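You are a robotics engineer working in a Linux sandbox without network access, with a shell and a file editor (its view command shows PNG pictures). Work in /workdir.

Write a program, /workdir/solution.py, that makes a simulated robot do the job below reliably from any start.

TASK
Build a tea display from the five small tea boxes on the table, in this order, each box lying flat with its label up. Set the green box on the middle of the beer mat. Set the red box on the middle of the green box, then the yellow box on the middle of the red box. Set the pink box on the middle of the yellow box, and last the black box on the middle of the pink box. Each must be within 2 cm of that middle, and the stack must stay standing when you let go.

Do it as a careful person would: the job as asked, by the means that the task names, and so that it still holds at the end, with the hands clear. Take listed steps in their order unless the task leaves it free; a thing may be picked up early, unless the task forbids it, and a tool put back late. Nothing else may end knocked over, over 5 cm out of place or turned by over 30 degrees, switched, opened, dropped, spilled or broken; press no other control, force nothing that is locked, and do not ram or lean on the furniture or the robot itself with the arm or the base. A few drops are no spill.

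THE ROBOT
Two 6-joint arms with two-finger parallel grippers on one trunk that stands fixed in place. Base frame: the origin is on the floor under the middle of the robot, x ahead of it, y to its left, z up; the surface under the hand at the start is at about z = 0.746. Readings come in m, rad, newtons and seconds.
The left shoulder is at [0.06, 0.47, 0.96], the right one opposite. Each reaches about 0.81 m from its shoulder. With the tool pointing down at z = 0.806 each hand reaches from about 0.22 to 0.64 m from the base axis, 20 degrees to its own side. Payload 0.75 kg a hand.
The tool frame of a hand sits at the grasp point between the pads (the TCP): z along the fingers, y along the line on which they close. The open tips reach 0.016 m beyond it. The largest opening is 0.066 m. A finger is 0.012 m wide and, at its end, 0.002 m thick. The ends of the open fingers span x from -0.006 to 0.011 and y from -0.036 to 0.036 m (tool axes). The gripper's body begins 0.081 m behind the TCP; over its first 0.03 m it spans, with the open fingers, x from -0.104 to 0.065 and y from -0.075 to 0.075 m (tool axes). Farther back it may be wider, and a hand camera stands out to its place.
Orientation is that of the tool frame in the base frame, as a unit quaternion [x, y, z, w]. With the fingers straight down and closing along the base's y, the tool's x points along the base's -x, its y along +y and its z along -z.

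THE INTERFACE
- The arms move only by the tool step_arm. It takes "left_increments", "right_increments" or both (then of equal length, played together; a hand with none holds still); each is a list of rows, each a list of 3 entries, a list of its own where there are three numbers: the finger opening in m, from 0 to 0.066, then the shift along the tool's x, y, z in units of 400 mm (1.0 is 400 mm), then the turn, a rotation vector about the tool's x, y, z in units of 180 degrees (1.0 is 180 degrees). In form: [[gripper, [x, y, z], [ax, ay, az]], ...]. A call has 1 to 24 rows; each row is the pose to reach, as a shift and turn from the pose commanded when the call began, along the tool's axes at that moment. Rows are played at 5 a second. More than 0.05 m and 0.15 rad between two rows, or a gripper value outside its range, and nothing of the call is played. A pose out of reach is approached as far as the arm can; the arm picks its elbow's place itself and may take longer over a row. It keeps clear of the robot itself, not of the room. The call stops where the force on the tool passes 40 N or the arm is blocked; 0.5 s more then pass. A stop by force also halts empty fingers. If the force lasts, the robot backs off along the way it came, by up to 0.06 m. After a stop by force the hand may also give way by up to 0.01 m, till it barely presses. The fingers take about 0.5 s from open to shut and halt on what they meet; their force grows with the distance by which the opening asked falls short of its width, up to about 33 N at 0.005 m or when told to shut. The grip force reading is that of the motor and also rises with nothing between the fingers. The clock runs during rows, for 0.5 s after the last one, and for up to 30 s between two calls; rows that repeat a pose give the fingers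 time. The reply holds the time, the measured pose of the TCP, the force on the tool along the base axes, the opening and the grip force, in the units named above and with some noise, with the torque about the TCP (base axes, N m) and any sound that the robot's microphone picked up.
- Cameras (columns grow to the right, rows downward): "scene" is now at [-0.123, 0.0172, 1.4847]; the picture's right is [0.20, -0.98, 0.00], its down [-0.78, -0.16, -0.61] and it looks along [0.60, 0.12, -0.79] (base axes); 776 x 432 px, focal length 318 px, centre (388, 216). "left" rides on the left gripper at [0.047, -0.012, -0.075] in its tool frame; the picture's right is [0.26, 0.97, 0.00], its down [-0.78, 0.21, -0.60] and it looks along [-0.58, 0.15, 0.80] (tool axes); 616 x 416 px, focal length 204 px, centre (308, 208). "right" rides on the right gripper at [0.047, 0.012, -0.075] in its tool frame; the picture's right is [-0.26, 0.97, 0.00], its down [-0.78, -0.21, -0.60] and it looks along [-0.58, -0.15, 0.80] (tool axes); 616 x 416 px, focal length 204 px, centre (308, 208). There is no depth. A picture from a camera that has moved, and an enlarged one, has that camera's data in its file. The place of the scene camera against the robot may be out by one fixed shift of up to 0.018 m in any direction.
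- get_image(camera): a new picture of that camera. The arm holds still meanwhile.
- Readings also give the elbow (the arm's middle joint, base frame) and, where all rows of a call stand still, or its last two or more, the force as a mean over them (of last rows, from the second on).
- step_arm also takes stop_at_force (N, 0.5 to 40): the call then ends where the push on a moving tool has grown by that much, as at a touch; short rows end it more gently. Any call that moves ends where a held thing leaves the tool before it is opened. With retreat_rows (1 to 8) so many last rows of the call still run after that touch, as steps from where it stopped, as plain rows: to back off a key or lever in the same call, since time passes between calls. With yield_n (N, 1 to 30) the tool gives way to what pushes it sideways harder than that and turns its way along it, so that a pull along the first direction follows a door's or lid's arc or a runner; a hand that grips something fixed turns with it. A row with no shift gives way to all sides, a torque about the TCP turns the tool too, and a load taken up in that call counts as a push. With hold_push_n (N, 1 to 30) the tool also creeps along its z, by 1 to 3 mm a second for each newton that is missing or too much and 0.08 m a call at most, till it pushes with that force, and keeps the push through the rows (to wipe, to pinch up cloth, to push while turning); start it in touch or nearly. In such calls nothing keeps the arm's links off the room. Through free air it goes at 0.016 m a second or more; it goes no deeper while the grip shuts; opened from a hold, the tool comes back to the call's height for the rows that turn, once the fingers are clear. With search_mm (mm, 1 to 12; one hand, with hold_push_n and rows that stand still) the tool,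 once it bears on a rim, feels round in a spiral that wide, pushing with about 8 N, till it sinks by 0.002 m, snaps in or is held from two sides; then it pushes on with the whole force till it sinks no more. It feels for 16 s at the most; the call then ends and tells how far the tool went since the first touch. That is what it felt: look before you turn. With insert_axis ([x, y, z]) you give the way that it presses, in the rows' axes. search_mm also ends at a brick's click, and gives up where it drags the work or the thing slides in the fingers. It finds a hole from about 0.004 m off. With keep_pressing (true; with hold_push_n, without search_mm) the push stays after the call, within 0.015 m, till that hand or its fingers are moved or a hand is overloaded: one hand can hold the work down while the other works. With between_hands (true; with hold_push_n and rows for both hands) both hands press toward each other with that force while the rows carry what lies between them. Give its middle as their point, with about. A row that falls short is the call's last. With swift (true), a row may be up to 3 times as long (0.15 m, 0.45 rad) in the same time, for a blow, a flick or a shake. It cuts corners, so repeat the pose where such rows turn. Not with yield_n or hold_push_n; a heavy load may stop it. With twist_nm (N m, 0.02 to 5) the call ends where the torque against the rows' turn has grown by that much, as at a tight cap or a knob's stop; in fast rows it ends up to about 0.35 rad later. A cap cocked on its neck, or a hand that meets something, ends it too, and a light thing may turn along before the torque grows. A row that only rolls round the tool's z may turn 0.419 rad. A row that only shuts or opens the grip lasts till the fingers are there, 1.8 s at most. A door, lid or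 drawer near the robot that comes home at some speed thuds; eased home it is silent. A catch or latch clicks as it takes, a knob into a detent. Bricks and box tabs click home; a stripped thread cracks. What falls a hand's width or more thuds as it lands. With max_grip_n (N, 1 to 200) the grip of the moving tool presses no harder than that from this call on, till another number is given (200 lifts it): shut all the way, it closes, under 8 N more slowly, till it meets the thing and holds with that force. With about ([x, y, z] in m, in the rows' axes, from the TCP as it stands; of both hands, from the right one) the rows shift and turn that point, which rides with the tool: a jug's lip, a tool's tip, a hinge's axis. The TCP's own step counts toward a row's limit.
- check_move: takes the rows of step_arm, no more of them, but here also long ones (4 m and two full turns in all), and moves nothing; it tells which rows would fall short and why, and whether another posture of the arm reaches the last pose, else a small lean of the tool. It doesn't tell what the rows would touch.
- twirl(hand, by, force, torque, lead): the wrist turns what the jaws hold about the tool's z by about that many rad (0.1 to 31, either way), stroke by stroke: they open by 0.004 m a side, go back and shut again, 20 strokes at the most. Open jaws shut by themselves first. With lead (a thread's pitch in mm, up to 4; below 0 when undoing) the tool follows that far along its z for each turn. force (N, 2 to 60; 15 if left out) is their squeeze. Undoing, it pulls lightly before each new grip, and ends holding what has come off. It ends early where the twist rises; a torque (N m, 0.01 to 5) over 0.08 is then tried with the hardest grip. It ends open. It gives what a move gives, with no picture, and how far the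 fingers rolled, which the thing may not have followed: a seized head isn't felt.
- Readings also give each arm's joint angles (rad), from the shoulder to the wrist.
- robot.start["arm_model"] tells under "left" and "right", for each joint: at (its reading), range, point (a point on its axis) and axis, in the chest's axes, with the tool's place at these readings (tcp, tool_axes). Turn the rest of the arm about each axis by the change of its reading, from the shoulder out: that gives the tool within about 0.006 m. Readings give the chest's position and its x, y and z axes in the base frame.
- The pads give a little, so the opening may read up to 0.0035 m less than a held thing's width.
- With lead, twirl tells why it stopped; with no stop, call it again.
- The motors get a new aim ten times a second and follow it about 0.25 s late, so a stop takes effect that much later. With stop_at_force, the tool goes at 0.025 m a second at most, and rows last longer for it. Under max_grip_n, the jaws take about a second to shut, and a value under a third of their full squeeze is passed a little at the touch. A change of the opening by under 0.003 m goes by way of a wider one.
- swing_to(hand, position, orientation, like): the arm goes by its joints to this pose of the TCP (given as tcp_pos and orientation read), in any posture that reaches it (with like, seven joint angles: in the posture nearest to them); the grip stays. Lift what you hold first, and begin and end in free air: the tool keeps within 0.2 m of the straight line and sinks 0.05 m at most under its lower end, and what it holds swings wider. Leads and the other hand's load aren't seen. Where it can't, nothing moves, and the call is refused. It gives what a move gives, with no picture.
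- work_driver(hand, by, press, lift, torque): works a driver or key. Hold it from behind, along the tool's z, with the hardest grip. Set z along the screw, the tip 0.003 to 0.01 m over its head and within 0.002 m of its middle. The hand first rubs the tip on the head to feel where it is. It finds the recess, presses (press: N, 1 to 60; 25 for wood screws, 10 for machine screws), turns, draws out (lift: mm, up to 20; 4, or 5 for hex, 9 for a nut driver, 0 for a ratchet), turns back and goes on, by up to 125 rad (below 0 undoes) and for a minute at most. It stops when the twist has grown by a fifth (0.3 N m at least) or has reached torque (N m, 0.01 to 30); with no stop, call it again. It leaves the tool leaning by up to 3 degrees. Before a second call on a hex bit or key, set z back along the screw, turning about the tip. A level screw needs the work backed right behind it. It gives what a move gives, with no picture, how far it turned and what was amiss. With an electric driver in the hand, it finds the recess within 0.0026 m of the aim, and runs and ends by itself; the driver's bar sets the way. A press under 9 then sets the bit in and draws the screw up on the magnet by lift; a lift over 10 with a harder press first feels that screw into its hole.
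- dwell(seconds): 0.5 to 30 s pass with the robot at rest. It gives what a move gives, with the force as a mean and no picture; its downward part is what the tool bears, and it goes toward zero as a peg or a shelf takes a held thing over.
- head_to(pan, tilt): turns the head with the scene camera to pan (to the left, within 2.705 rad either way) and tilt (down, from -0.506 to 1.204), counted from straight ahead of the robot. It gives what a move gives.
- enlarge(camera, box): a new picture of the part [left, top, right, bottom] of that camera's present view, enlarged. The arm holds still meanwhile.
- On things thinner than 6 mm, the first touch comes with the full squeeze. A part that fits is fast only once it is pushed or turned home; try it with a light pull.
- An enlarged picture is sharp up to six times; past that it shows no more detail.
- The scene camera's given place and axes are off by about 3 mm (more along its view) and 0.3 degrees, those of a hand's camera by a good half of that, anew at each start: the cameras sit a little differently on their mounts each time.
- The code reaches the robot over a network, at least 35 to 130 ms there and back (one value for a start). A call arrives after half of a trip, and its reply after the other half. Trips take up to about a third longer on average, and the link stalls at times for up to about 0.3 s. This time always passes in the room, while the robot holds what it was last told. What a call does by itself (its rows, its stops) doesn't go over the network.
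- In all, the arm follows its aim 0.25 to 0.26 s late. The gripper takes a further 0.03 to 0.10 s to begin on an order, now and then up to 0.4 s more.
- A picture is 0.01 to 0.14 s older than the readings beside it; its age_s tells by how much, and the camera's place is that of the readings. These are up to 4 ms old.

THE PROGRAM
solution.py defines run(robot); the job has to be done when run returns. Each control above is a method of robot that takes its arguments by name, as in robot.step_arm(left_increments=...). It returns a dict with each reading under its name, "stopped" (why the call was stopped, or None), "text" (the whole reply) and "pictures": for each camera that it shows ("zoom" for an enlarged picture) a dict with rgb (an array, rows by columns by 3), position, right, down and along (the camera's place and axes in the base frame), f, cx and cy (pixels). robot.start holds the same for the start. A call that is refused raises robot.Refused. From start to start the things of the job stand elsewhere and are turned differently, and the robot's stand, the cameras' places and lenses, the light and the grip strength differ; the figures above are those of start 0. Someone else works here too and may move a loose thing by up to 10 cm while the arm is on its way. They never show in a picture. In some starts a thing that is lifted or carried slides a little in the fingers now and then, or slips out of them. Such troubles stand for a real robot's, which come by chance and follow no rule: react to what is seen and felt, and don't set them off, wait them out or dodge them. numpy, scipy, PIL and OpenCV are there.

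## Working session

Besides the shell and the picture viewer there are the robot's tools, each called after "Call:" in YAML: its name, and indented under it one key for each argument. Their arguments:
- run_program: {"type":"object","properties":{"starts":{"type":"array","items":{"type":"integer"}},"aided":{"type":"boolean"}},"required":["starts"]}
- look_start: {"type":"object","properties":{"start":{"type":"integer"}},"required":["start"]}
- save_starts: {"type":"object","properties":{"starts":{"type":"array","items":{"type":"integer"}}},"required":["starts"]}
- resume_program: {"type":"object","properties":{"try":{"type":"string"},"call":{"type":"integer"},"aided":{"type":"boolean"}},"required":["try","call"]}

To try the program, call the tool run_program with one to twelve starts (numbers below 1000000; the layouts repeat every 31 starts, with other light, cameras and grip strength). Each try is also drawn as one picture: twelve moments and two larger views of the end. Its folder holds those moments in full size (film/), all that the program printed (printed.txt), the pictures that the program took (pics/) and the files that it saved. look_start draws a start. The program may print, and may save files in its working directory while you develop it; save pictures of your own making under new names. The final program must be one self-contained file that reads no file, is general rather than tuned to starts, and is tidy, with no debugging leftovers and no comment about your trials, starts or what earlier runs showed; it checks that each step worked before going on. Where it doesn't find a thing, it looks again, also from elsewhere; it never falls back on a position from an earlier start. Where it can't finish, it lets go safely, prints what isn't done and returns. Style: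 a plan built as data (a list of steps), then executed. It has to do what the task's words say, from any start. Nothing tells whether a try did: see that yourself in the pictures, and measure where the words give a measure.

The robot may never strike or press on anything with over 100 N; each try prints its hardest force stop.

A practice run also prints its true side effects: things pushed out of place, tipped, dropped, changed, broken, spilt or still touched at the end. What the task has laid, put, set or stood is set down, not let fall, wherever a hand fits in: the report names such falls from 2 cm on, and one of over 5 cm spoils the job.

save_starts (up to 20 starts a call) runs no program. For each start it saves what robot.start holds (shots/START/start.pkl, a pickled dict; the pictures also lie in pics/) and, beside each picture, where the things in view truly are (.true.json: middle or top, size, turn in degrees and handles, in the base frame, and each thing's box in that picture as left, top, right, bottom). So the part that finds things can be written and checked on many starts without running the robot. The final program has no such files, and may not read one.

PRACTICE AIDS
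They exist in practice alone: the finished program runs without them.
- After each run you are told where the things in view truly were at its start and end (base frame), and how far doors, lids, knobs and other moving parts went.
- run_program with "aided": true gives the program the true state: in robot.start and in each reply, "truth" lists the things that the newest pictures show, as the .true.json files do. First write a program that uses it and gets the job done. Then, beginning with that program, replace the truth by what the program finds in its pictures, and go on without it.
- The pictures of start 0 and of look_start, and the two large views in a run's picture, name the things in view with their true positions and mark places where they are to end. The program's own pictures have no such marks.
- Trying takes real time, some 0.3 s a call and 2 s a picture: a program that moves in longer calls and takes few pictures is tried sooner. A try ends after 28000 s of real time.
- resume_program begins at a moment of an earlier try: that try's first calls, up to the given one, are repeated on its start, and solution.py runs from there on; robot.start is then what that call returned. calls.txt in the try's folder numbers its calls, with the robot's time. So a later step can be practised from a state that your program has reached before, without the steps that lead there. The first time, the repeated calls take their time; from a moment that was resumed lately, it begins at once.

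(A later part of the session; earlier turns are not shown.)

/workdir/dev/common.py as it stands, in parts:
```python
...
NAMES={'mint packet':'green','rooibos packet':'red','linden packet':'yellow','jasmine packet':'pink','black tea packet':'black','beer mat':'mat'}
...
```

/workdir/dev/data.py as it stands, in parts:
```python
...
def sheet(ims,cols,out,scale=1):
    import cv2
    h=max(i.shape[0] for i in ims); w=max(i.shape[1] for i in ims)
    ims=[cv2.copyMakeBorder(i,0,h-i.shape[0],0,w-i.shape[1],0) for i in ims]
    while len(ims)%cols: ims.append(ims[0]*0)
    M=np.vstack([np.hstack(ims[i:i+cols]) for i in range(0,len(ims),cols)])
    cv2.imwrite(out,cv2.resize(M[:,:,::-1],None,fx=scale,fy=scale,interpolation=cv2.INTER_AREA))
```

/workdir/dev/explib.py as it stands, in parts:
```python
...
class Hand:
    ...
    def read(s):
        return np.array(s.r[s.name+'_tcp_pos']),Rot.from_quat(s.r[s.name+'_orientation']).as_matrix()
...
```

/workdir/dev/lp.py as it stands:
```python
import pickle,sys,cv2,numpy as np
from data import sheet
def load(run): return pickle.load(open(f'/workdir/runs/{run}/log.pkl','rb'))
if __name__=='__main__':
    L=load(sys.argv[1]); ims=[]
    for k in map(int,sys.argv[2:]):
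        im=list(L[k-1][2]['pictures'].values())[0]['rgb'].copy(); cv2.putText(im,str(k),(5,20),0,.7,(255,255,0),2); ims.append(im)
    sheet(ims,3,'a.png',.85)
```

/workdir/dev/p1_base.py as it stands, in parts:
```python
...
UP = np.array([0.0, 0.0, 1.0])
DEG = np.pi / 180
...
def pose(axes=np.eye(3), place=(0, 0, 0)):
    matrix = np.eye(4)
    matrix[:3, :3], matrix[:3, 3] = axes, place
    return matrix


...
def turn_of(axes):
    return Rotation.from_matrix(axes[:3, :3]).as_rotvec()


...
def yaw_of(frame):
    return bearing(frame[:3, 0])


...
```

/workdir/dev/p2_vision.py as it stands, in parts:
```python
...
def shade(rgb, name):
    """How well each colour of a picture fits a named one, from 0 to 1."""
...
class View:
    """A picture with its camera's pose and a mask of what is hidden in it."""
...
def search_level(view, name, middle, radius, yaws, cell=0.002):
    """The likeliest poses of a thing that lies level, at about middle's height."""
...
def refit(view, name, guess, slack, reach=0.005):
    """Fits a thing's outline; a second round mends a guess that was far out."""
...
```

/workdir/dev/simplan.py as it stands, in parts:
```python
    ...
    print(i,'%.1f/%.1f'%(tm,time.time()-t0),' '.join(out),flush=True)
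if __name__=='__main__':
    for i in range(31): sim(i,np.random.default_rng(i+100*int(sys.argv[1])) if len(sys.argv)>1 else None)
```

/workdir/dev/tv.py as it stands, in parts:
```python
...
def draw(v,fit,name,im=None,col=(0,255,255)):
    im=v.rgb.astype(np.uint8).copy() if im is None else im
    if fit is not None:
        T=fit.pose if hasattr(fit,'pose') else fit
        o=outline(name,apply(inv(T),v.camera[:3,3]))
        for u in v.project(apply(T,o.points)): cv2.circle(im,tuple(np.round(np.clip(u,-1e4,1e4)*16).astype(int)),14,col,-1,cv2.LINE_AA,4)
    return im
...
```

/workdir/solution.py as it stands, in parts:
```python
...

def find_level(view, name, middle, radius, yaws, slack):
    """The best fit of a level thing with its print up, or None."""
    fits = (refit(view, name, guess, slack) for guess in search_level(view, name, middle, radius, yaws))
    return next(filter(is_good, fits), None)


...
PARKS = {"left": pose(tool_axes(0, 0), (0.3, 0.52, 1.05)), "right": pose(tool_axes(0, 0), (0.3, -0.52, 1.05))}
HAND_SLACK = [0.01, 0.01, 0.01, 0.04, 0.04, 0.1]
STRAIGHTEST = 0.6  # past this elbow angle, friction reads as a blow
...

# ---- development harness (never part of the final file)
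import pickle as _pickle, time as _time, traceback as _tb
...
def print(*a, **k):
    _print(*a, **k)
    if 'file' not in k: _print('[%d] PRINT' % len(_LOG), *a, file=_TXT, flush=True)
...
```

View /workdir/dev/a.png

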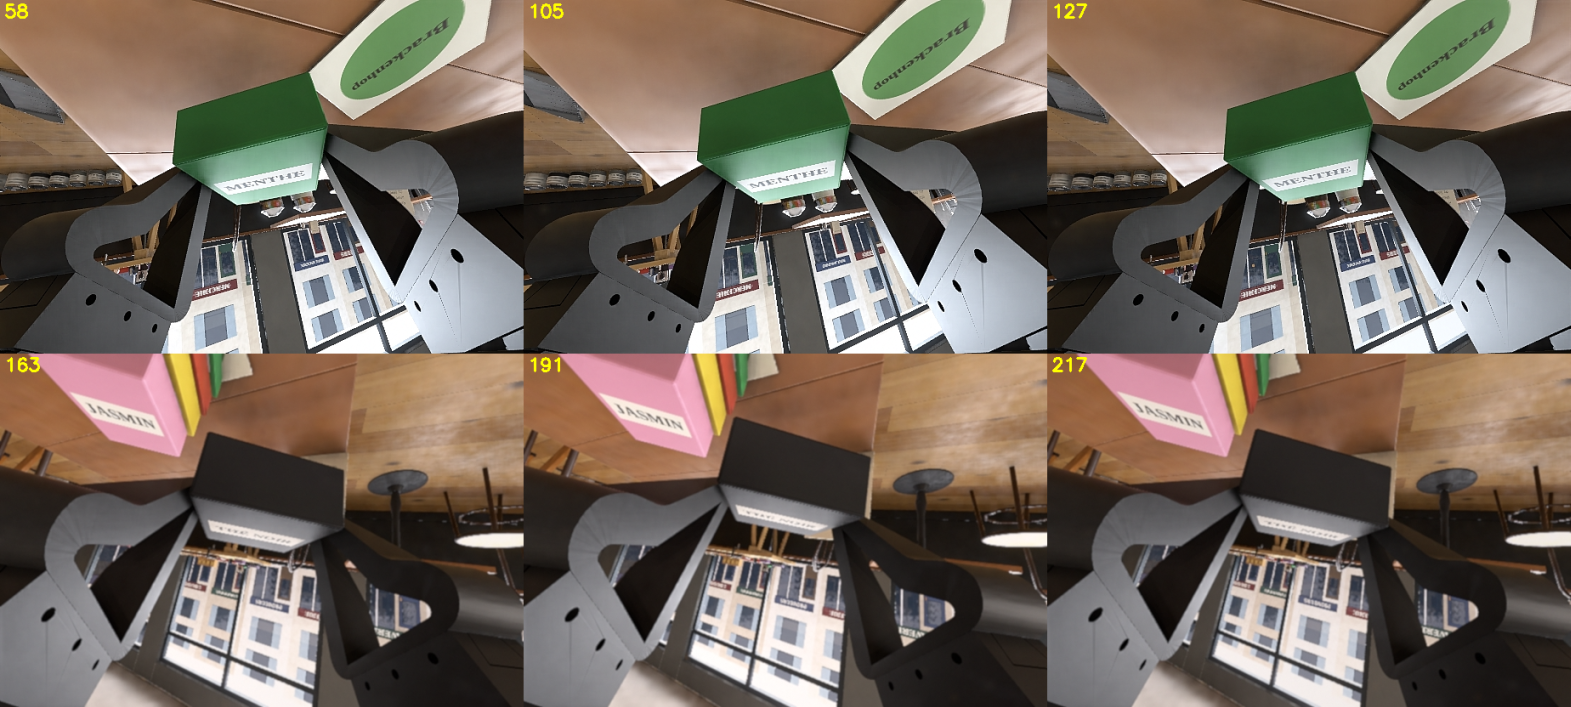

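```bash
cd /workdir/dev && cat data.py common.py; cat > replay.py <<'E'
"""replay(run, upto): runs that run's own solution.py against its log; collects the inputs of find_level / in_hand."""
import pickle,copy,numpy as np,os
class End(BaseException): pass
def replay(run,upto=10**9):
    L=pickle.load(open(f'/workdir/runs/{run}/log.pkl','rb'))
    src=open(f'/workdir/runs/{run}/solution.py').read().split('# ---- development harness')[0]
    G={}; exec(src,G); G['print']=lambda *a,**k:None
    class R:
        start=L[0][2]; k=1
        class Refused(Exception): pass
        def __getattr__(s,name):
            def call(**kw):
                if s.k>=min(len(L),upto): raise End()
                n,_,r=L[s.k]; assert n==name,(s.k,n,name); s.k+=1; return r
            return call
    r=R(); out=[]
    fl=G['find_level']; ih=G['in_hand']
    def pack(v): return dict(rgb=v.rgb.astype(np.uint8),focal=v.focal,centre=v.centre,camera=v.camera.copy(),clear=v.clear.astype(np.uint8))
    def find_level(view,name,middle,radius,yaws,slack):
        f=fl(view,name,middle,radius,yaws,slack)
        if slack is G['HAND_SLACK']: out.append(dict(kind='sight',k=r.k,view=pack(view),name=name,thing=G['pose'](G['rot_z'](np.mean(yaws)),middle),fit=None if f is None else tuple(f)))
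        return f
    def in_hand(arm,view,box,held):
        p=pack(view); h=ih(arm,view,box,held); out.append(dict(kind='held',k=r.k,view=p,name=box,tool=arm.tool,held=held,fit=h,side=arm.side,width=arm.width,reading=arm.reading)); return h
    G['find_level']=find_level; G['in_hand']=in_hand
    try: G['run'](r)
    except End: pass
    return out
if __name__=='__main__':
    import sys
    o=replay(sys.argv[1],int(sys.argv[2])); pickle.dump(o,open(f'/workdir/runs/{sys.argv[1]}/cases.pkl','wb')); print(len(o))
E
(time python3 replay.py 007_start0 130) 2>&1 | tail -5 & (time python3 replay.py 007_start5 250) 2>&1 | tail -5; wait; time python3 replay.py 007_start1 400
```

```text
import pickle,glob,numpy as np
from common import NAMES
def pics(pattern='../runs/004_*/log.pkl'):
    for f in sorted(glob.glob(pattern)):
        L=pickle.load(open(f,'rb')); run=f.split('/')[2]
        for tag,name,kw,r in L:
            if name in('get_image','enlarge'):
                p=list(r['pictures'].values())[0]
                yield run,tag,kw['camera'],p,r,{NAMES.get(t['name'],t['name']):t for t in r.get('truth',[])}
def sheet(ims,cols,out,scale=1):
    import cv2
    h=max(i.shape[0] for i in ims); w=max(i.shape[1] for i in ims)
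    ims=[cv2.copyMakeBorder(i,0,h-i.shape[0],0,w-i.shape[1],0) for i in ims]
    while len(ims)%cols: ims.append(ims[0]*0)
    M=np.vstack([np.hstack(ims[i:i+cols]) for i in range(0,len(ims),cols)])
    cv2.imwrite(out,cv2.resize(M[:,:,::-1],None,fx=scale,fy=scale,interpolation=cv2.INTER_AREA))
import pickle, json, numpy as np
NAMES={'mint packet':'green','rooibos packet':'red','linden packet':'yellow','jasmine packet':'pink','black tea packet':'black','beer mat':'mat'}
def start(i): return pickle.load(open(f'/workdir/shots/{i}/start.pkl','rb'))
def truth(i):
    th={}
    for c in ['scene','left','right']:
        for t in json.load(open(f'/workdir/shots/{i}/pics/000_{c}.true.json'))['things']: th[NAMES.get(t['name'],t['name'])]=t
    return th
30

real	0m6.410s
user	0m5.936s
sys	0m0.361s
57

real	0m12.375s
user	0m11.886s
sys	0m0.371s
72
real	0m16.390s
user	0m16.282s
sys	0m0.360s
```

```bash
cd /workdir/dev && cat > cs.py <<'E'
from tv import *
import pickle
def cases(*runs):
    for r in runs:
        for c in pickle.load(open(f'/workdir/runs/{r}/cases.pkl','rb')): c['run']=r; yield c
def mkview(p):
    v=View.__new__(View); v.__dict__.update(p); v.rgb=v.rgb.astype(np.float32); v.clear=v.clear.astype(np.float32); return v
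HAND_SLACK = [0.01, 0.01, 0.01, 0.04, 0.04, 0.1]
E
python3 - <<'E'
from cs import *
ims=[]
for c in cases('007_start0','007_start5'):
    if c['kind']=='sight' and c['fit'] is None and c['k'] in (58,163,72):
        v=mkview(c['view']); th=c['thing']; n=c['name']
        g=search_level(v,n,th[:3,3],.04,yaw_of(th)+np.arange(-12,13,6)*DEG)
        im=draw(v,th,n,col=(255,255,0)); im[v.clear<.5]//=2
        print(c['run'],c['k'],n,len(g))
        for x in g:
            f=refit(v,n,x,HAND_SLACK); print('  ',(x-th)[:3,3]*1e3,f.share,f.visible,(f.pose-th)[:3,3]*1e3); im=draw(v,x,n,im,(255,0,0)); im=draw(v,f,n,im)
        ims.append(im)
        ims.append(np.uint8(np.stack([shade(v.rgb,'green' if n=='mat' else n),shade(v.rgb,'pale'),0*v.clear],-1)*255))
sheet(ims,2,'a.png')
E
```

```text
007_start0 58 mat 3
   [-24. -26.   0.] 0.3448275862068966 0.6304347826086957 [-18.58 -21.77  -4.19]
   [  6. -22.   0.] 0.05660377358490566 0.5760869565217391 [  7.62 -20.69  -0.86]
   [-48.  -8.   0.] 0.08888888888888889 0.4891304347826087 [-47.53  -9.45  -1.24]
007_start0 72 green 2
   [42. -6.  0.] 0.417910447761194 0.7127659574468085 [41.52 -4.94  0.24]
   [64. 16.  0.] 0.2631578947368421 0.6063829787234043 [67.73 10.29  0.58]
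007_start5 163 pink 3
   [-14.  20.   0.] 0.33783783783783783 0.7872340425531915 [-11.92  19.46  -0.28]
   [-36.  48.   0.] 0.10526315789473684 0.40425531914893614 [-39.92  47.66  -2.41]
   [ 4. 44.  0.] 0.06557377049180328 0.648936170212766 [ 4.17 43.51  0.1 ]
```

View /workdir/dev/a.png

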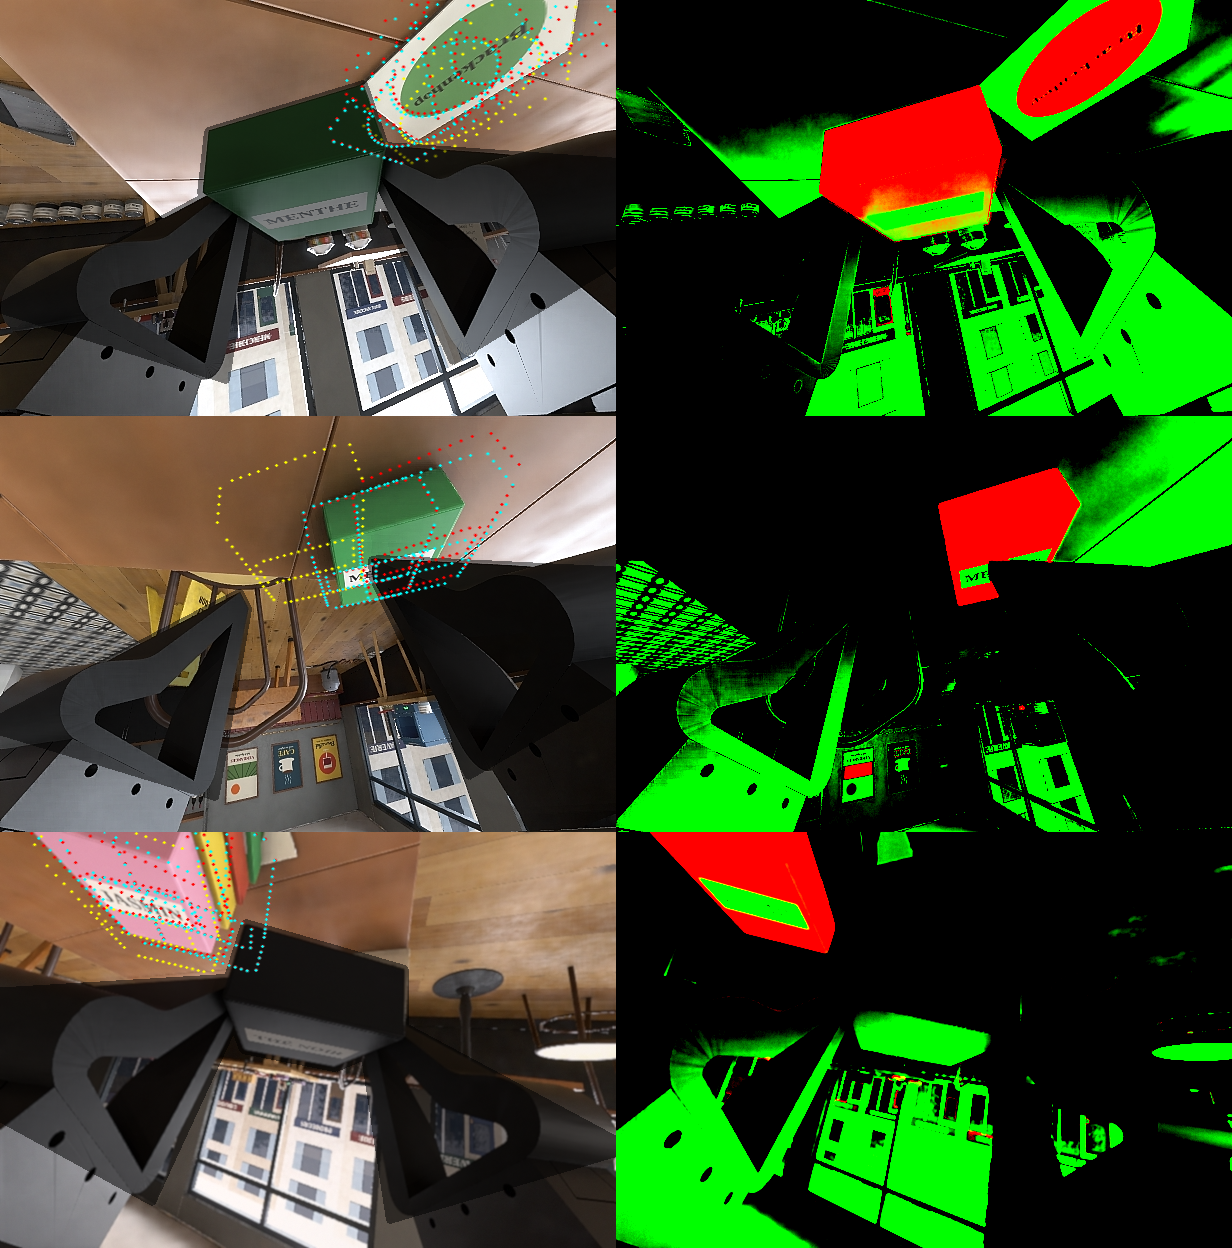

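```bash
cd /workdir/dev && python3 - <<'E'
from cs import *
ims=[]
for c in cases('007_start0','007_start5','007_start1'):
    if c['kind']=='sight' and (c['fit'] is None or c['fit'][1]<.8):
        v=mkview(c['view']); th=c['thing']; n=c['name']; R=[]
        for dz in (-.02,-.01,0,.01,.02):
            g=search_level(v,n,th[:3,3]+dz*UP,.04,yaw_of(th)+np.arange(-12,13,6)*DEG)
            if g:
                f=refit(v,n,g[0],HAND_SLACK,.008); R.append(f)
        f=max(R,key=lambda f:f.share)
        print(c['run'],c['k'],n,c['fit'] and round(c['fit'][1],2),np.array([r.share for r in R]),(f.pose-th)[:3,3]*1e3,turn_of(f.pose@inv(th))/DEG, c['fit'] and (c['fit'][0]-th)[:3,3]*1e3)
        im=draw(v,f,n); cv2.putText(im,str(c['k']),(5,20),0,.7,(255,255,0),2); ims.append(im)
sheet(ims[:12],3,'a.png',.85)
E
sed -n '/^\[182\]/,/^\[198\]/p' ../runs/007_start5/dev.txt | cut -c1-220
```

```text
007_start0 46 green 0.73 [0.34 0.33 0.73 0.76 0.74] [  7.7  -10.3   12.16] [-0.95 -0.97 -2.77] [  7.56 -10.37  12.15]
007_start0 58 mat None [0.68 0.5  0.38 0.31 0.14] [ -6.1    3.37 -22.34] [-1.99  0.95  0.21] None
007_start0 72 green None [0.19 0.27 0.43 0.19 0.09] [43.78 -3.64  0.29] [-0.16 -0.11  0.47] None
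007_start0 105 mat None [0.61 0.52 0.35 0.33 0.13] [ -8.36  -1.21 -17.76] [-1.89  1.3   1.71] None
007_start0 127 mat None [0.66 0.48 0.28 0.3  0.16] [ -8.51  -1.69 -17.85] [-2.23  1.38  1.82] None
007_start5 70 red 0.7 [0.3  0.3  0.7  0.41 0.23] [0.34 0.43 0.52] [ 0.61 -0.2  -0.24] [0.35 0.43 0.52]
007_start5 154 black 0.8 [0.36 0.79 0.8  0.8  0.21] [ 1.47 -0.1   0.92] [ 0.03  0.95 -0.24] [ 1.47 -0.1   0.93]
007_start5 163 pink None [0.83 1.   0.31 0.25 0.27] [ -7.55   1.1  -10.76] [1.67 2.37 1.07] None
007_start5 180 black 0.79 [0.32 0.46 0.79 0.79 0.22] [ 0.53 -0.13  0.68] [ 0.12  0.18 -0.02] [ 0.53 -0.13  0.69]
007_start5 182 black 0.78 [0.34 0.49 0.78 0.78 0.11] [-0.12 -0.28  0.43] [-0.13 -0.01  0.12] [-0.12 -0.28  0.43]
007_start5 191 pink None [0.86 1.   0.36 0.3  0.29] [ -6.03   1.25 -10.93] [ 1.71  2.32 -0.23] None
007_start5 210 black 0.79 [0.34 0.79 0.79 0.44 0.12] [-0.05 -0.3   0.03] [-0.13  0.07  0.09] [-0.03 -0.26  0.06]
007_start5 217 pink None [0.75 1.   0.28 0.32 0.13] [ -7.29   0.59 -10.82] [1.69 2.17 1.46] None
007_start5 236 black 0.79 [0.34 0.78 0.8  0.83 0.13] [-0.23 -0.07 -0.02] [ 0.06  0.08 -0.08] [-0.25 -0.11 -0.06]
007_start5 243 pink None [0.96 1.   0.32 0.3  0.25] [ -7.01   0.95 -10.6 ] [1.61 2.17 1.41] None
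[182]    sight black share 0.78 vis 1.00 off [-0.1 -0.3  0.4] tilt 0.1
[183]   move l t 318.9 [0.418 0.049 0.796] err mm [ 1.1 -0.9  0.4] deg [0.2 0.1 0.1] dz -0.9 elbow 1.12 lag [ 4 48  1  4  5  4] F [ 21 -15  -7] w 0.0659
[184]   move l t 319.9 [0.418 0.049 0.796] err mm [-0.3 -0.5  0.4] deg [ 0.1  0.1 -0.1] dz -0.1 elbow 1.12 lag [ 3 48  1  6  6  0] F [ 20 -13  -7] w 0.0659
[185]   move l t 321.3 [0.418 0.049 0.783] err mm [ 1.4 -0.1 -0.4] deg [ 0.   0.  -0.2] dz -0.5 elbow 1.12 lag [-1  8 13  6  6 -4] F [-19  14   5] w 0.0659
[186]   move l t 322.7 [0.418 0.049 0.769] err mm [ 0.3  0.6 -0.2] deg [ 0.   0.  -0.2] dz -0.0 elbow 1.11 lag [ 3 10  8  7  8 -9] F [-15  13   6] w 0.0659
[188]   move l t 326.3 [0.418 0.049 0.797] err mm [1.8 0.2 1.4] deg [-0.   0.3  0.3] dz -2.2 elbow 1.12 lag [ 2 51 -1  3 -8  7] F [ 19 -16  -9] w 0.0582
[190]   move l t 332.7 [0.674 0.201 0.919] err mm [2.6 1.2 1.3] deg [-0.   0.3 -0.1] dz -2.7 elbow 1.05 lag [-1  9 15 -4  0  9] F [-24   9  -2] w 0.0582
[191]    in hand black mm [-0.2  1.2 -8.3] deg [-5.9  0.1  0.4]
[191]    sight pink None
[193]   move l t 340.6 [0.418 0.049 0.797] err mm [ 0.  -0.   0.3] deg [0.1 0.4 0.4] dz -0.2 elbow 1.12 lag [ 1  8 -2 10  3 -3] F [ 5 -3  4] w 0.0582
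[194]    in hand black mm [-0.3 -0.1 -0.3] deg [-1.1 -0.3  0.8]
[195]   move l t 342.4 [0.42  0.052 0.784] err mm [ 0.8 -0.3 -0.3] deg [-0.2 -0.3 -0.3] dz -0.3 elbow 1.10 lag [-1  7 19  3 -7  0] F [-20  14   6] w 0.0582
[196]   move l t 343.6 [0.42  0.052 0.773] err mm [-3.7  3.  -3.5] deg [-0.3 -0.   0.6] dz 5.1 elbow 1.08 lag [ 3  3  7 -2  8 -5] F [-20  16  10] w 0.0582
[197]   move l t 344.8 [0.42  0.052 0.773] err mm [-3.3  3.  -3. ] deg [-0.8 -0.3  0.3] dz 4.5 elbow 1.09 lag [  4  -3  -1 -12   3   0] F [ 16 -10  10] w 0.0582
[198] PRINT Trying again: pink is not where it was
```

View /workdir/dev/a.png

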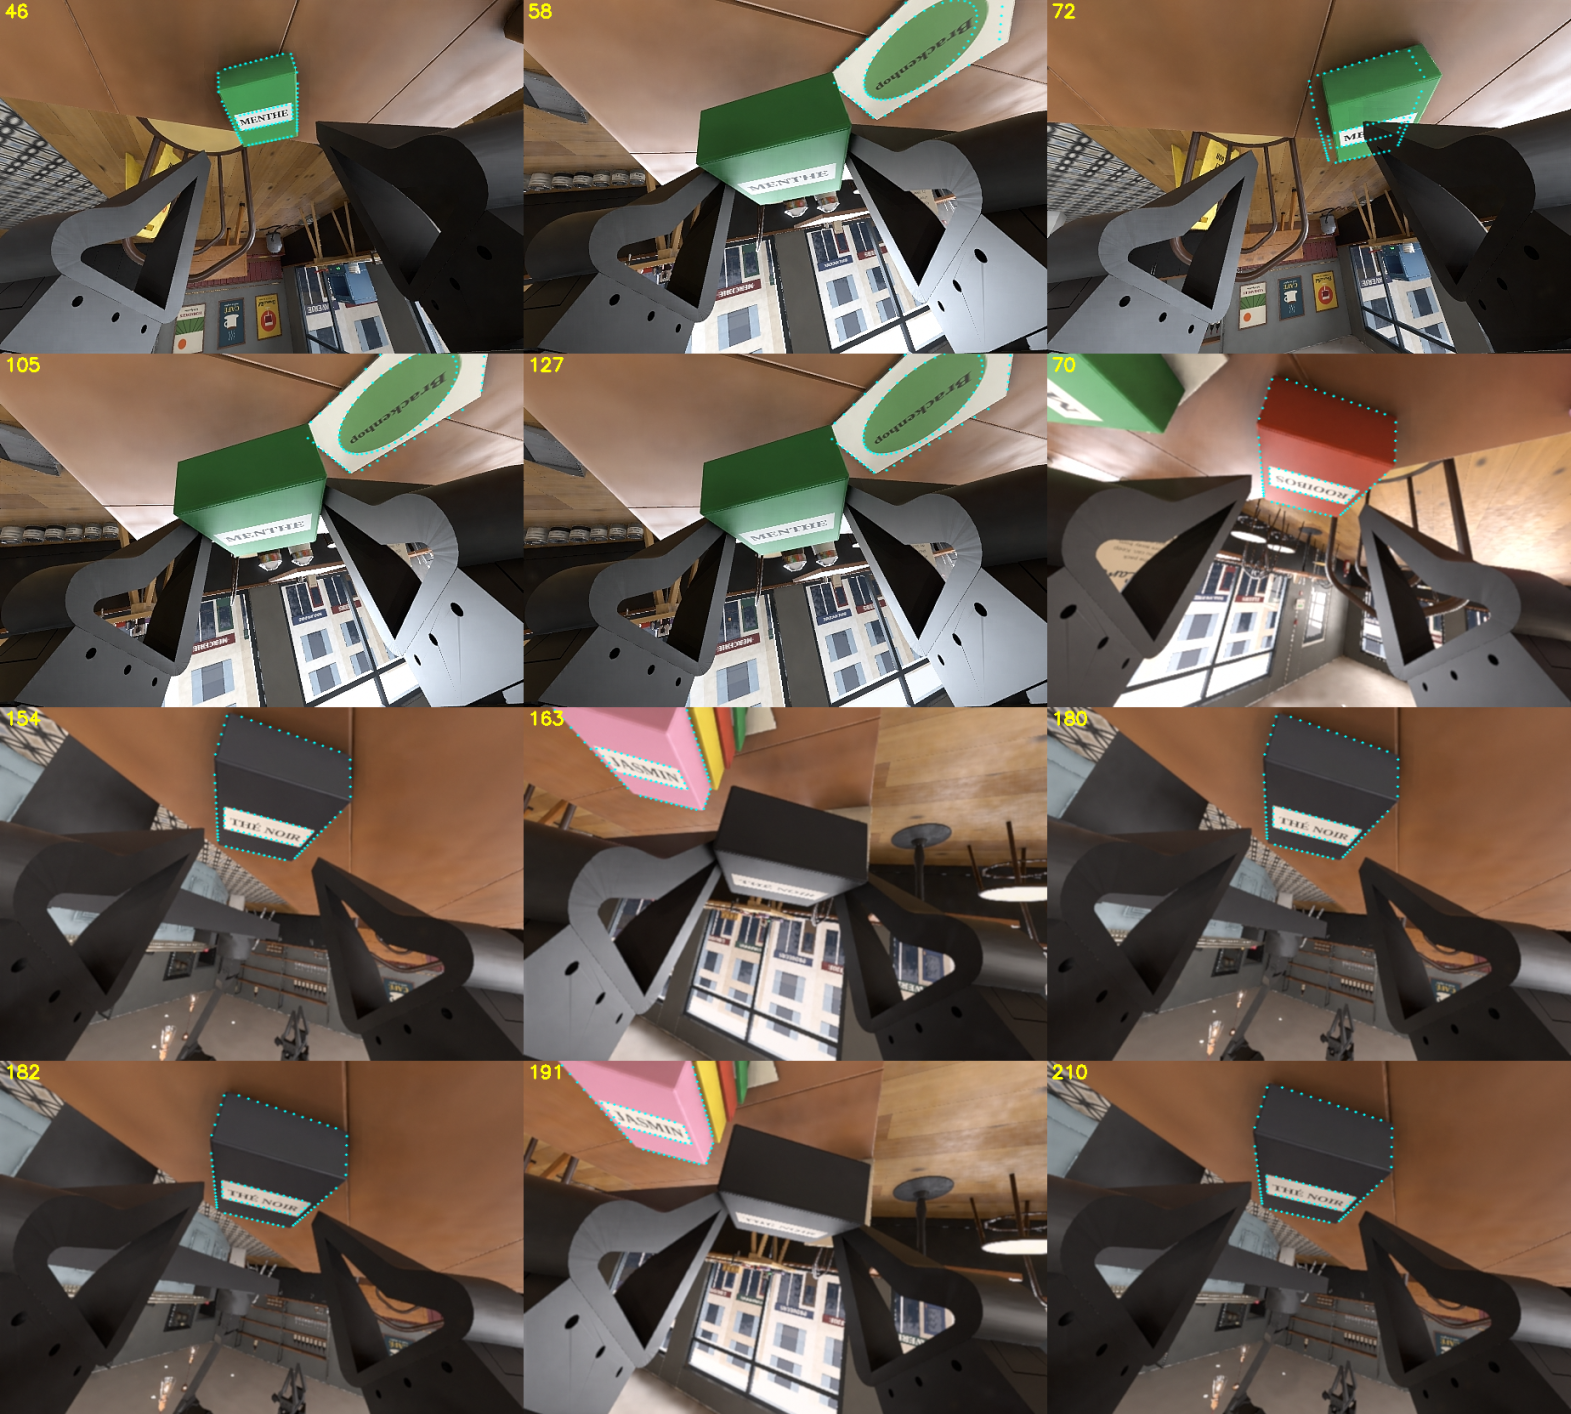

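```bash
cd /workdir/dev && sed -n '1,/^\[70\]/p' ../runs/007_start0/dev.txt | cut -c1-330; cat ../runs/007_start0/calls.txt | sed -n '40,60p' | cut -c1-200
```

```text
[6] SURVEY missing [] gre (0.6288 -0.2532 0.7600) yaw 28.8 tilt 0.0 | red (0.5046 -0.0949 0.7600) yaw 58.7 tilt 0.0 | yel (0.5212 -0.2946 0.7600) yaw 149.5 tilt 0.0 | pin (0.5263 0.0703 0.7600) yaw 49.8 tilt 0.0 | bla (0.4058 -0.0886 0.7600) yaw 15.8 tilt 0.0 | mat (0.6297 -0.1300 0.7475) yaw 66.4 tilt 0.0
[6]  TRUTH gre (0.6210 -0.2410 0.7600) yaw 29.0 tilt 0.0 | red (0.4990 -0.0850 0.7600) yaw -122.0 tilt 0.0 | yel (0.5150 -0.2820 0.7600) yaw -31.0 tilt 0.0 | pin (0.5200 0.0770 0.7600) yaw -130.0 tilt 0.0 | bla (0.4020 -0.0790 0.7600) yaw -164.0 tilt 0.0 | mat (0.6230 -0.1200 0.7470) yaw -24.0 tilt 0.0
[6] SLIDE green right lean 26 [-0.009 -0.049  0.   ]
[7]   move r t 11.6 [ 0.608 -0.272  0.96 ] err mm [ 0.5  0.7 -0. ] deg [ 0.   0.3 -0.1] dz -0.2 elbow 1.23 lag [-2  8  8  1 11  5] F [-21  -9  -3] w 0.066
[8]   move r t 13.4 [ 0.608 -0.272  0.88 ] err mm [-3.7 -0.1 -2.3] deg [ 0.  -0.7 -0.2] dz 3.7 elbow 1.36 lag [ 3  5 -1 -3  7  2] F [4 1 7] w 0.066
[9]    sight green share 0.99 vis 0.89 off [-9.8 10.4 -5. ] tilt 1.6
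[10]   move r t 17.0 [ 0.627 -0.265  0.814] err mm [ 3.  -0.7  1. ] deg [ 0.1  0.4 -0.2] dz -2.2 elbow 1.30 lag [-4  6 14  1  6 -1] F [-16  -6   5] w 0.066
[11]    sight green share 0.97 vis 0.95 off [-0.5  4.   0.7] tilt 1.3
[12]   move r t 18.3 [ 0.627 -0.265  0.804] err mm [ 1.5 -0.3 -0.3] deg [-0.3  0.5 -0.1] dz -0.4 elbow 1.29 lag [ -6   8   9  15  15 -18] F [-18  -9   5] w 0.066
[13]    sight green share 0.99 vis 0.94 off [ 0.  -0.1  0.2] tilt 0.7
[15]   move r t 23.5 [ 0.627 -0.265  0.797] err mm [-3.3  0.1 -2.1] deg [ 0.  -0.5  0. ] dz 3.3 elbow 1.29 lag [-4  5  0  3  3 -7] F [6 2 6] w 0.0041
[16]   move r t 24.5 [ 0.627 -0.265  0.797] err mm [-0.8  0.8 -0.2] deg [-0.1 -0.2 -0.3] dz 0.5 elbow 1.30 lag [-3  5 -1  0 -2 -4] F [3 1 4] w 0.0041
[17]   move r t 25.7 [ 0.627 -0.265  0.787] err mm [-4.4  1.  -5.1] deg [-0.1 -0.6 -0.3] dz 6.5 elbow 1.30 lag [-3 -6  1  3  3 -9] F [ 0  0 10] w 0.0041
[18]   move r t 28.3 [ 0.618 -0.314  0.787] err mm [-5.7  2.4 -4.2] deg [-0.2 -1.  -0.1] dz 6.2 elbow 1.45 lag [ 7 38  1  4 -4  0] F [21  9 -3] w 0.0041
[19]   move r t 30.3 [ 0.62  -0.311  0.828] err mm [ 5.3 -2.6  3. ] deg [ 0.3  1.  -0. ] dz -5.1 elbow 1.44 lag [ 4 53  8 -6  5  2] F [ -4  -1 -10] w 0.0041
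[20]   move r t 32.7 [ 0.62  -0.311  0.96 ] err mm [-1.4  0.7 -1.9] deg [-0.2 -0.1 -0.1] dz 2.3 elbow 1.26 lag [-3 49  9  0  5 -1] F [ -2  -1 -10] w 0.0653
[22] SURVEY missing [] gre (0.6236 -0.3018 0.7600) yaw 28.5 tilt 0.0 | red (0.5047 -0.0950 0.7600) yaw 58.1 tilt 0.0 | yel (0.5210 -0.2950 0.7600) yaw 148.7 tilt 0.0 | pin (0.5260 0.0700 0.7600) yaw 49.8 tilt 0.0 | bla (0.4060 -0.0887 0.7600) yaw 15.8 tilt 0.0 | mat (0.6294 -0.1305 0.7475) yaw 66.5 tilt 0.0
[22]  TRUTH gre (0.6160 -0.2890 0.7600) yaw 28.0 tilt 0.0 | red (0.4990 -0.0850 0.7600) yaw -122.0 tilt 0.0 | yel (0.5150 -0.2820 0.7600) yaw -31.0 tilt 0.0 | pin (0.5200 0.0770 0.7600) yaw -130.0 tilt 0.0 | bla (0.4020 -0.0790 0.7600) yaw -164.0 tilt 0.0 | mat (0.6230 -0.1200 0.7470) yaw -24.0 tilt 0.0
[22] CARRY yellow right lean 22 onto None [0.415 0.027 0.769] heights [0.797, 0.822, 0.822, 0.804]
[23]   move r t 37.9 [ 0.509 -0.315  0.96 ] err mm [1.4 0.8 0.3] deg [-0.   0.2  0. ] dz -0.8 elbow 1.66 lag [-3  2 16 -5  4  6] F [-15  -5  -2] w 0.0653
[24]   move r t 39.9 [ 0.509 -0.315  0.857] err mm [-2.4 -0.4 -1.3] deg [-0.2 -0.2 -0.4] dz 2.1 elbow 1.79 lag [-3  4 -6 -2 12 -2] F [5 0 7] w 0.0653
[25]    sight yellow share 0.99 vis 1.00 off [-3.5 -1.7 -3. ] tilt 1.2
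[26]   move r t 42.8 [ 0.518 -0.3    0.808] err mm [ 1.5  3.1 -0.2] deg [-0.1 -0.  -0.1] dz -0.4 elbow 1.77 lag [-1  1 16  0  1  0] F [-12  -4   5] w 0.0653
[27]    sight yellow share 0.99 vis 1.00 off [0.3 0.9 0.8] tilt 0.6
[28]   move r t 44.2 [ 0.518 -0.3    0.798] err mm [-0.8 -0.7 -0.5] deg [ 0.1 -0.3 -0.1] dz 0.8 elbow 1.75 lag [ 2  3 13  2 -3 -3] F [-17  -4   4] w 0.0653
[29]    sight yellow share 1.00 vis 1.00 off [-0.2 -0.   0.2] tilt 0.3
[30]   move r t 45.7 [ 0.518 -0.3    0.783] err mm [-0.3 -0.8 -1.3] deg [ 0.3 -0.  -0.4] dz 1.3 elbow 1.75 lag [ 4  1  3 -8  0  4] F [0 1 6] w 0.0653
[31]   move r t 47.1 [ 0.518 -0.3    0.769] err mm [2.  0.6 1.1] deg [-0.3  0.2  0.3] dz -1.8 elbow 1.75 lag [ 2  4  3 -6  8  4] F [-6 -2  6] w 0.0653
[33]   move r t 50.8 [ 0.518 -0.3    0.797] err mm [1.2 0.7 1.6] deg [-0.   0.1  0.2] dz -2.0 elbow 1.75 lag [-2 46  5  3 -4 -2] F [  7   2 -11] w 0.0583
[34]   move r t 56.2 [0.415 0.027 0.804] err mm [ 3.4 -1.4  1.1] deg [0.3 0.4 0. ] dz -2.3 elbow 0.99 lag [-3  5 15  2  4  0] F [-12 -23   3] w 0.0583
[35]    in hand yellow mm [-0.2 -0.7  1.8] deg [ 0.1 -0.2  0.4]
[36]   move r t 58.1 [0.414 0.027 0.775] err mm [ 0.9 -0.6  0.6] deg [0.  0.4 0. ] dz -0.9 elbow 0.98 lag [-5 11  7  9 14 -9] F [-13 -23   5] w 0.0583
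[37]   move r t 59.3 [0.414 0.027 0.764] err mm [-6.6  1.7 -5.8] deg [-0.3 -1.1  0.1] dz 7.9 elbow 0.97 lag [-4 -1 -2  2  9 -5] F [-1 -3  9] w 0.0583
[38]   move r t 60.5 [0.414 0.027 0.764] err mm [-6.   1.9 -5.3] deg [-0.3 -1.  -0.6] dz 7.2 elbow 0.97 lag [ -3  -9  -6 -10  -5  -3] F [-4 -7 10] w 0.0583
[40]   move r t 63.9 [0.416 0.031 0.805] err mm [4.  0.8 2.3] deg [-0.1  0.7 -0.1] dz -3.7 elbow 0.97 lag [-1 55 12  0 -3  0] F [  1   1 -10] w 0.0658
[41]   move r t 66.5 [0.409 0.019 0.96 ] err mm [ 1.5 -0.9  1.4] deg [-0.2 -0.  -0.2] dz -1.9 elbow 0.84 lag [  1  45  34   0 -18   0] F [ -3  -2 -11] w 0.0658
[43] SURVEY missing [] gre (0.6236 -0.3017 0.7600) yaw 28.3 tilt 0.0 | red (0.5047 -0.0949 0.7600) yaw 58.1 tilt 0.0 | yel (0.4172 0.0411 0.7600) yaw 122.0 tilt 0.0 | pin (0.5261 0.0701 0.7600) yaw 49.8 tilt 0.0 | bla (0.4060 -0.0887 0.7600) yaw 15.7 tilt 0.0 | mat (0.6294 -0.1305 0.7475) yaw 66.6 tilt 0.0
[43]  TRUTH gre (0.6160 -0.2890 0.7600) yaw 28.0 tilt 0.0 | red (0.4990 -0.0850 0.7600) yaw -122.0 tilt 0.0 | yel (0.4130 0.0490 0.7600) yaw -58.0 tilt 0.0 | pin (0.5200 0.0770 0.7600) yaw -130.0 tilt 0.0 | bla (0.4020 -0.0790 0.7600) yaw -164.0 tilt 0.0 | mat (0.6230 -0.1200 0.7470) yaw -24.0 tilt 0.0
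[43] CARRY green right lean 30 onto mat [ 0.623 -0.134  0.772] heights [0.797, 0.797, 0.807, 0.807]
[44]   move r t 72.5 [ 0.581 -0.292  0.96 ] err mm [-0.2  0.8 -2.1] deg [-0.3  0.2  0.3] dz 1.9 elbow 0.88 lag [-3  4 12  6 -3 -3] F [-25 -16  -7] w 0.0658
[45]   move r t 74.8 [ 0.609 -0.275  0.856] err mm [ 0.5 -0.5 -0.3] deg [-0.3  0.  -0. ] dz 0.1 elbow 0.79 lag [-2 -3 32  5 -8  0] F [-27 -15   0] w 0.0658
[46]    sight green share 0.73 vis 1.00 off [  7.6 -10.4  12.1] tilt 1.2
[47]   move r t 77.5 [ 0.62  -0.295  0.808] err mm [1.3 4.  0.2] deg [-0.5  0.   0.3] dz -0.8 elbow 0.66 lag [ 5 14  2  6  5 -3] F [-33 -17   2] w 0.0658
[48]    sight green share 0.84 vis 1.00 off [-2.7  1.8 -2.3] tilt 3.0
[49]   move r t 79.1 [ 0.62  -0.295  0.798] err mm [ 0.8 -1.7  1.6] deg [0.3 0.3 0.1] dz -1.8 elbow 0.80 lag [-6 47  9 11  0 -3] F [33 18 -8] w 0.0658
[50]    sight green share 0.93 vis 0.96 off [0.7 0.6 0.2] tilt 1.7
[51]   move r t 80.2 [ 0.62  -0.295  0.796] err mm [ 0.9  1.4 -0.3] deg [-0.4  0.1  0.3] dz -0.2 elbow 0.80 lag [-3  9 13  9 -2  1] F [-28 -16   3] w 0.0658
[52]   move r t 81.2 [ 0.62  -0.295  0.796] err mm [ 0.2  0.7 -0.4] deg [-0.1 -0.1  0.1] dz 0.3 elbow 0.80 lag [ 4 51 -3  8 -2  5] F [27 16 -7] w 0.0658
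[53]   move r t 82.6 [ 0.62  -0.295  0.783] err mm [-0.2 -0.8  0.3] deg [-0.  -0.  -0.2] dz -0.1 elbow 0.81 lag [ 4  3  8  6 -2 -4] F [0 1 5] w 0.0658
[54]   move r t 84.0 [ 0.62  -0.295  0.769] err mm [-1.  -1.   1.4] deg [ 0.1  0.1 -0. ] dz -0.7 elbow 0.80 lag [ 1  0 23  5 -2 -4] F [-17  -7   6] w 0.0658
[56]   move r t 87.8 [ 0.62  -0.295  0.797] err mm [ 2.5 -0.2  2.7] deg [ 0.1  0.3 -0.3] dz -3.6 elbow 0.80 lag [-4 54  2  3 -8  1] F [29 17 -9] w 0.0582
[57]   move r t 93.1 [ 0.654 -0.232  0.807] err mm [ 2.4 -0.1  0.1] deg [-0.   0.1  0.1] dz -1.3 elbow 1.20 lag [ 2  5 18  0 -5  3] F [-15  -6   2] w 0.0582
[58]    in hand green mm [-0.3  1.1  2.2] deg [-0.1 -0.6  0.8]
[58]    sight mat None
[59]   move r t 98.4 [ 0.62  -0.295  0.797] err mm [0.9 0.2 0.5] deg [-0.2  0.3  0.1] dz -0.9 elbow 0.80 lag [  2   6  20   1 -10   7] F [-29 -17   2] w 0.0582
[60]    in hand green mm [ 0.   0.1 -0. ] deg [ 0.   0.4 -0.6]
[61]   move r t 100.2 [ 0.621 -0.296  0.775] err mm [ 0.1  1.2 -0.2] deg [-0.2  0.2  0.3] dz 0.2 elbow 0.78 lag [ 3  8 14  6  4 -2] F [-26 -13   7] w 0.0582
[62]   move r t 101.4 [ 0.621 -0.296  0.764] err mm [-2.1 -0.1 -2.6] deg [ 0.  -0.1  0.2] dz 3.3 elbow 0.78 lag [ 3  3  1  6  9 -3] F [-20 -10  10] w 0.0582
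[63] PRINT Trying again: mat is not where it was
[64]   move r t 105.0 [ 0.622 -0.296  0.801] err mm [ 2.3 -1.2  2.7] deg [ 0.3  0.2 -0.1] dz -3.5 elbow 0.78 lag [ 3 52 20  2 -6  4] F [-3 -1 -9] w 0.0661
[65]   move r t 107.8 [ 0.587 -0.315  0.96 ] err mm [2.3 0.6 1.6] deg [ 0.1  0.1 -0.1] dz -2.5 elbow 0.91 lag [-1 55 13 -1 -5  6] F [-2 -2 -9] w 0.0661
[67] SURVEY missing [] gre (0.6231 -0.3022 0.7600) yaw 28.2 tilt 0.0 | red (0.5047 -0.0949 0.7600) yaw 58.2 tilt 0.0 | yel (0.4172 0.0411 0.7600) yaw 122.1 tilt 0.0 | pin (0.5261 0.0701 0.7600) yaw 49.8 tilt 0.0 | bla (0.4060 -0.0886 0.7600) yaw 15.8 tilt 0.0 | mat (0.6294 -0.1304 0.7475) yaw 66.6 tilt 0.0
[67]  TRUTH gre (0.6150 -0.2890 0.7600) yaw 28.0 tilt 0.0 | red (0.4990 -0.0850 0.7600) yaw -122.0 tilt 0.0 | yel (0.4130 0.0490 0.7600) yaw -58.0 tilt 0.0 | pin (0.5200 0.0770 0.7600) yaw -130.0 tilt 0.0 | bla (0.4020 -0.0790 0.7600) yaw -164.0 tilt 0.0 | mat (0.6230 -0.1200 0.7470) yaw -24.0 tilt 0.0
[67] CARRY green right lean 30 onto mat [ 0.623 -0.134  0.772] heights [0.797, 0.797, 0.807, 0.807]
[68]   move r t 113.5 [ 0.576 -0.295  0.96 ] err mm [ 1.2  0.3 -0.8] deg [0.  0.2 0. ] dz 0.1 elbow 0.90 lag [-2  8 12  7  0 -4] F [-15 -10  -2] w 0.0661
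[69]   move r t 115.7 [ 0.609 -0.275  0.856] err mm [-0.3  0.6 -1.5] deg [-0.2  0.3  0.1] dz 1.5 elbow 0.75 lag [ 2  4 17 11  0 -5] F [-20 -11   2] w 0.0661
[70]    sight green share 1.00 vis 1.00 off [-0.2 -0.5  0.2] tilt 0.2
40 66.5 s step_arm
41 68.7 s swing_to
42 68.8 s enlarge
43 72.5 s step_arm
44 74.8 s step_arm
45 74.9 s get_image
46 77.5 s step_arm
47 77.6 s get_image
48 79.1 s step_arm
49 79.2 s get_image
50 80.2 s step_arm
51 81.2 s step_arm
52 82.6 s step_arm
53 84.0 s step_arm
54 85.8 s step_arm
55 87.8 s step_arm
56 93.1 s step_arm
57 93.2 s get_image
58 98.4 s step_arm
59 98.5 s get_image
60 100.2 s step_arm
```

```bash
cd /workdir/dev && python3 - <<'E'
from cs import *
from lp import load
from common import NAMES
L=load('007_start0')
for c in cases('007_start0'):
    if c['kind']=='sight' and c['k'] in (58,105):
        v=mkview(c['view']); th=c['thing']; n=c['name']; R=[]
        for dz in (-.04,-.03,-.02,-.01):
          for dy in (-20,-10,0,10,20):
            g=search_level(v,n,th[:3,3]+dz*UP,.04,[yaw_of(th)+dy*DEG])
            if g:
                f=refit(v,n,g[0],[.02,.02,.02,.06,.06,.2],.008); R.append(f)
        for f in sorted(R,key=lambda f:-f.share)[:4]:
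            print(c['run'],c['k'],n,round(f.share,2),(f.pose-th)[:3,3]*1e3,turn_of(f.pose@inv(th))/DEG)
        p=L[c['k']-1][2]['pictures']['right']; print(p['f'],p['position'],v.camera[:3,3])
        print([ (t['name'],t['centre'],t['yaw']) for t in L[c['k']-1][2]['truth']], yaw_of(th)/DEG, th[:3,3]*1e3)
E
```

```text
007_start0 58 mat 1.0 [-10.54  -3.5  -14.72] [-4.17  2.8   0.97]
007_start0 58 mat 1.0 [-10.56  -3.52 -14.69] [-4.18  2.79  0.91]
007_start0 58 mat 1.0 [-10.54  -3.48 -14.74] [-4.16  2.79  0.97]
007_start0 58 mat 1.0 [-10.6   -3.58 -14.63] [-4.21  2.79  0.85]
204.0 [ 0.57 -0.25  0.85] [ 0.58 -0.26  0.85]
[('mint packet', [0.655, -0.222, 0.808], 120.0), ('beer mat', [0.623, -0.12, 0.747], -24.0), ('rooibos packet', [0.499, -0.085, 0.76], -122.0), ('linden packet', [0.413, 0.049, 0.76], -58.0), ('jasmine packet', [0.52, 0.077, 0.76], -130.0), ('black tea packet', [0.402, -0.079, 0.76], -164.0), ('pepper pot', [0.79, -0.167, 0.785], 90.0), ('salt cellar', [0.79, -0.117, 0.785], 90.0), ('table menu', [0.77, 0.003, 0.816], -90.0)] 66.57860874410949 [ 629.43 -130.45  747.5 ]
007_start0 105 mat 1.0 [-10.33  -4.32 -15.37] [-4.44  2.6   0.55]
007_start0 105 mat 1.0 [-10.31  -4.3  -15.39] [-4.43  2.62  0.63]
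007_start0 105 mat 1.0 [-10.28  -4.28 -15.43] [-4.41  2.63  0.72]
007_start0 105 mat 1.0 [-10.33  -4.34 -15.35] [-4.44  2.62  0.56]
204.0 [ 0.57 -0.25  0.85] [ 0.58 -0.26  0.85]
[('mint packet', [0.656, -0.221, 0.807], 120.0), ('beer mat', [0.623, -0.12, 0.747], -24.0), ('rooibos packet', [0.499, -0.085, 0.76], -122.0), ('linden packet', [0.413, 0.049, 0.76], -58.0), ('jasmine packet', [0.52, 0.077, 0.76], -130.0), ('black tea packet', [0.402, -0.079, 0.76], -164.0), ('pepper pot', [0.79, -0.167, 0.785], 90.0), ('salt cellar', [0.79, -0.117, 0.785], 90.0), ('table menu', [0.77, 0.003, 0.816], -90.0)] 66.4314065155771 [ 629.37 -130.48  747.51]
```

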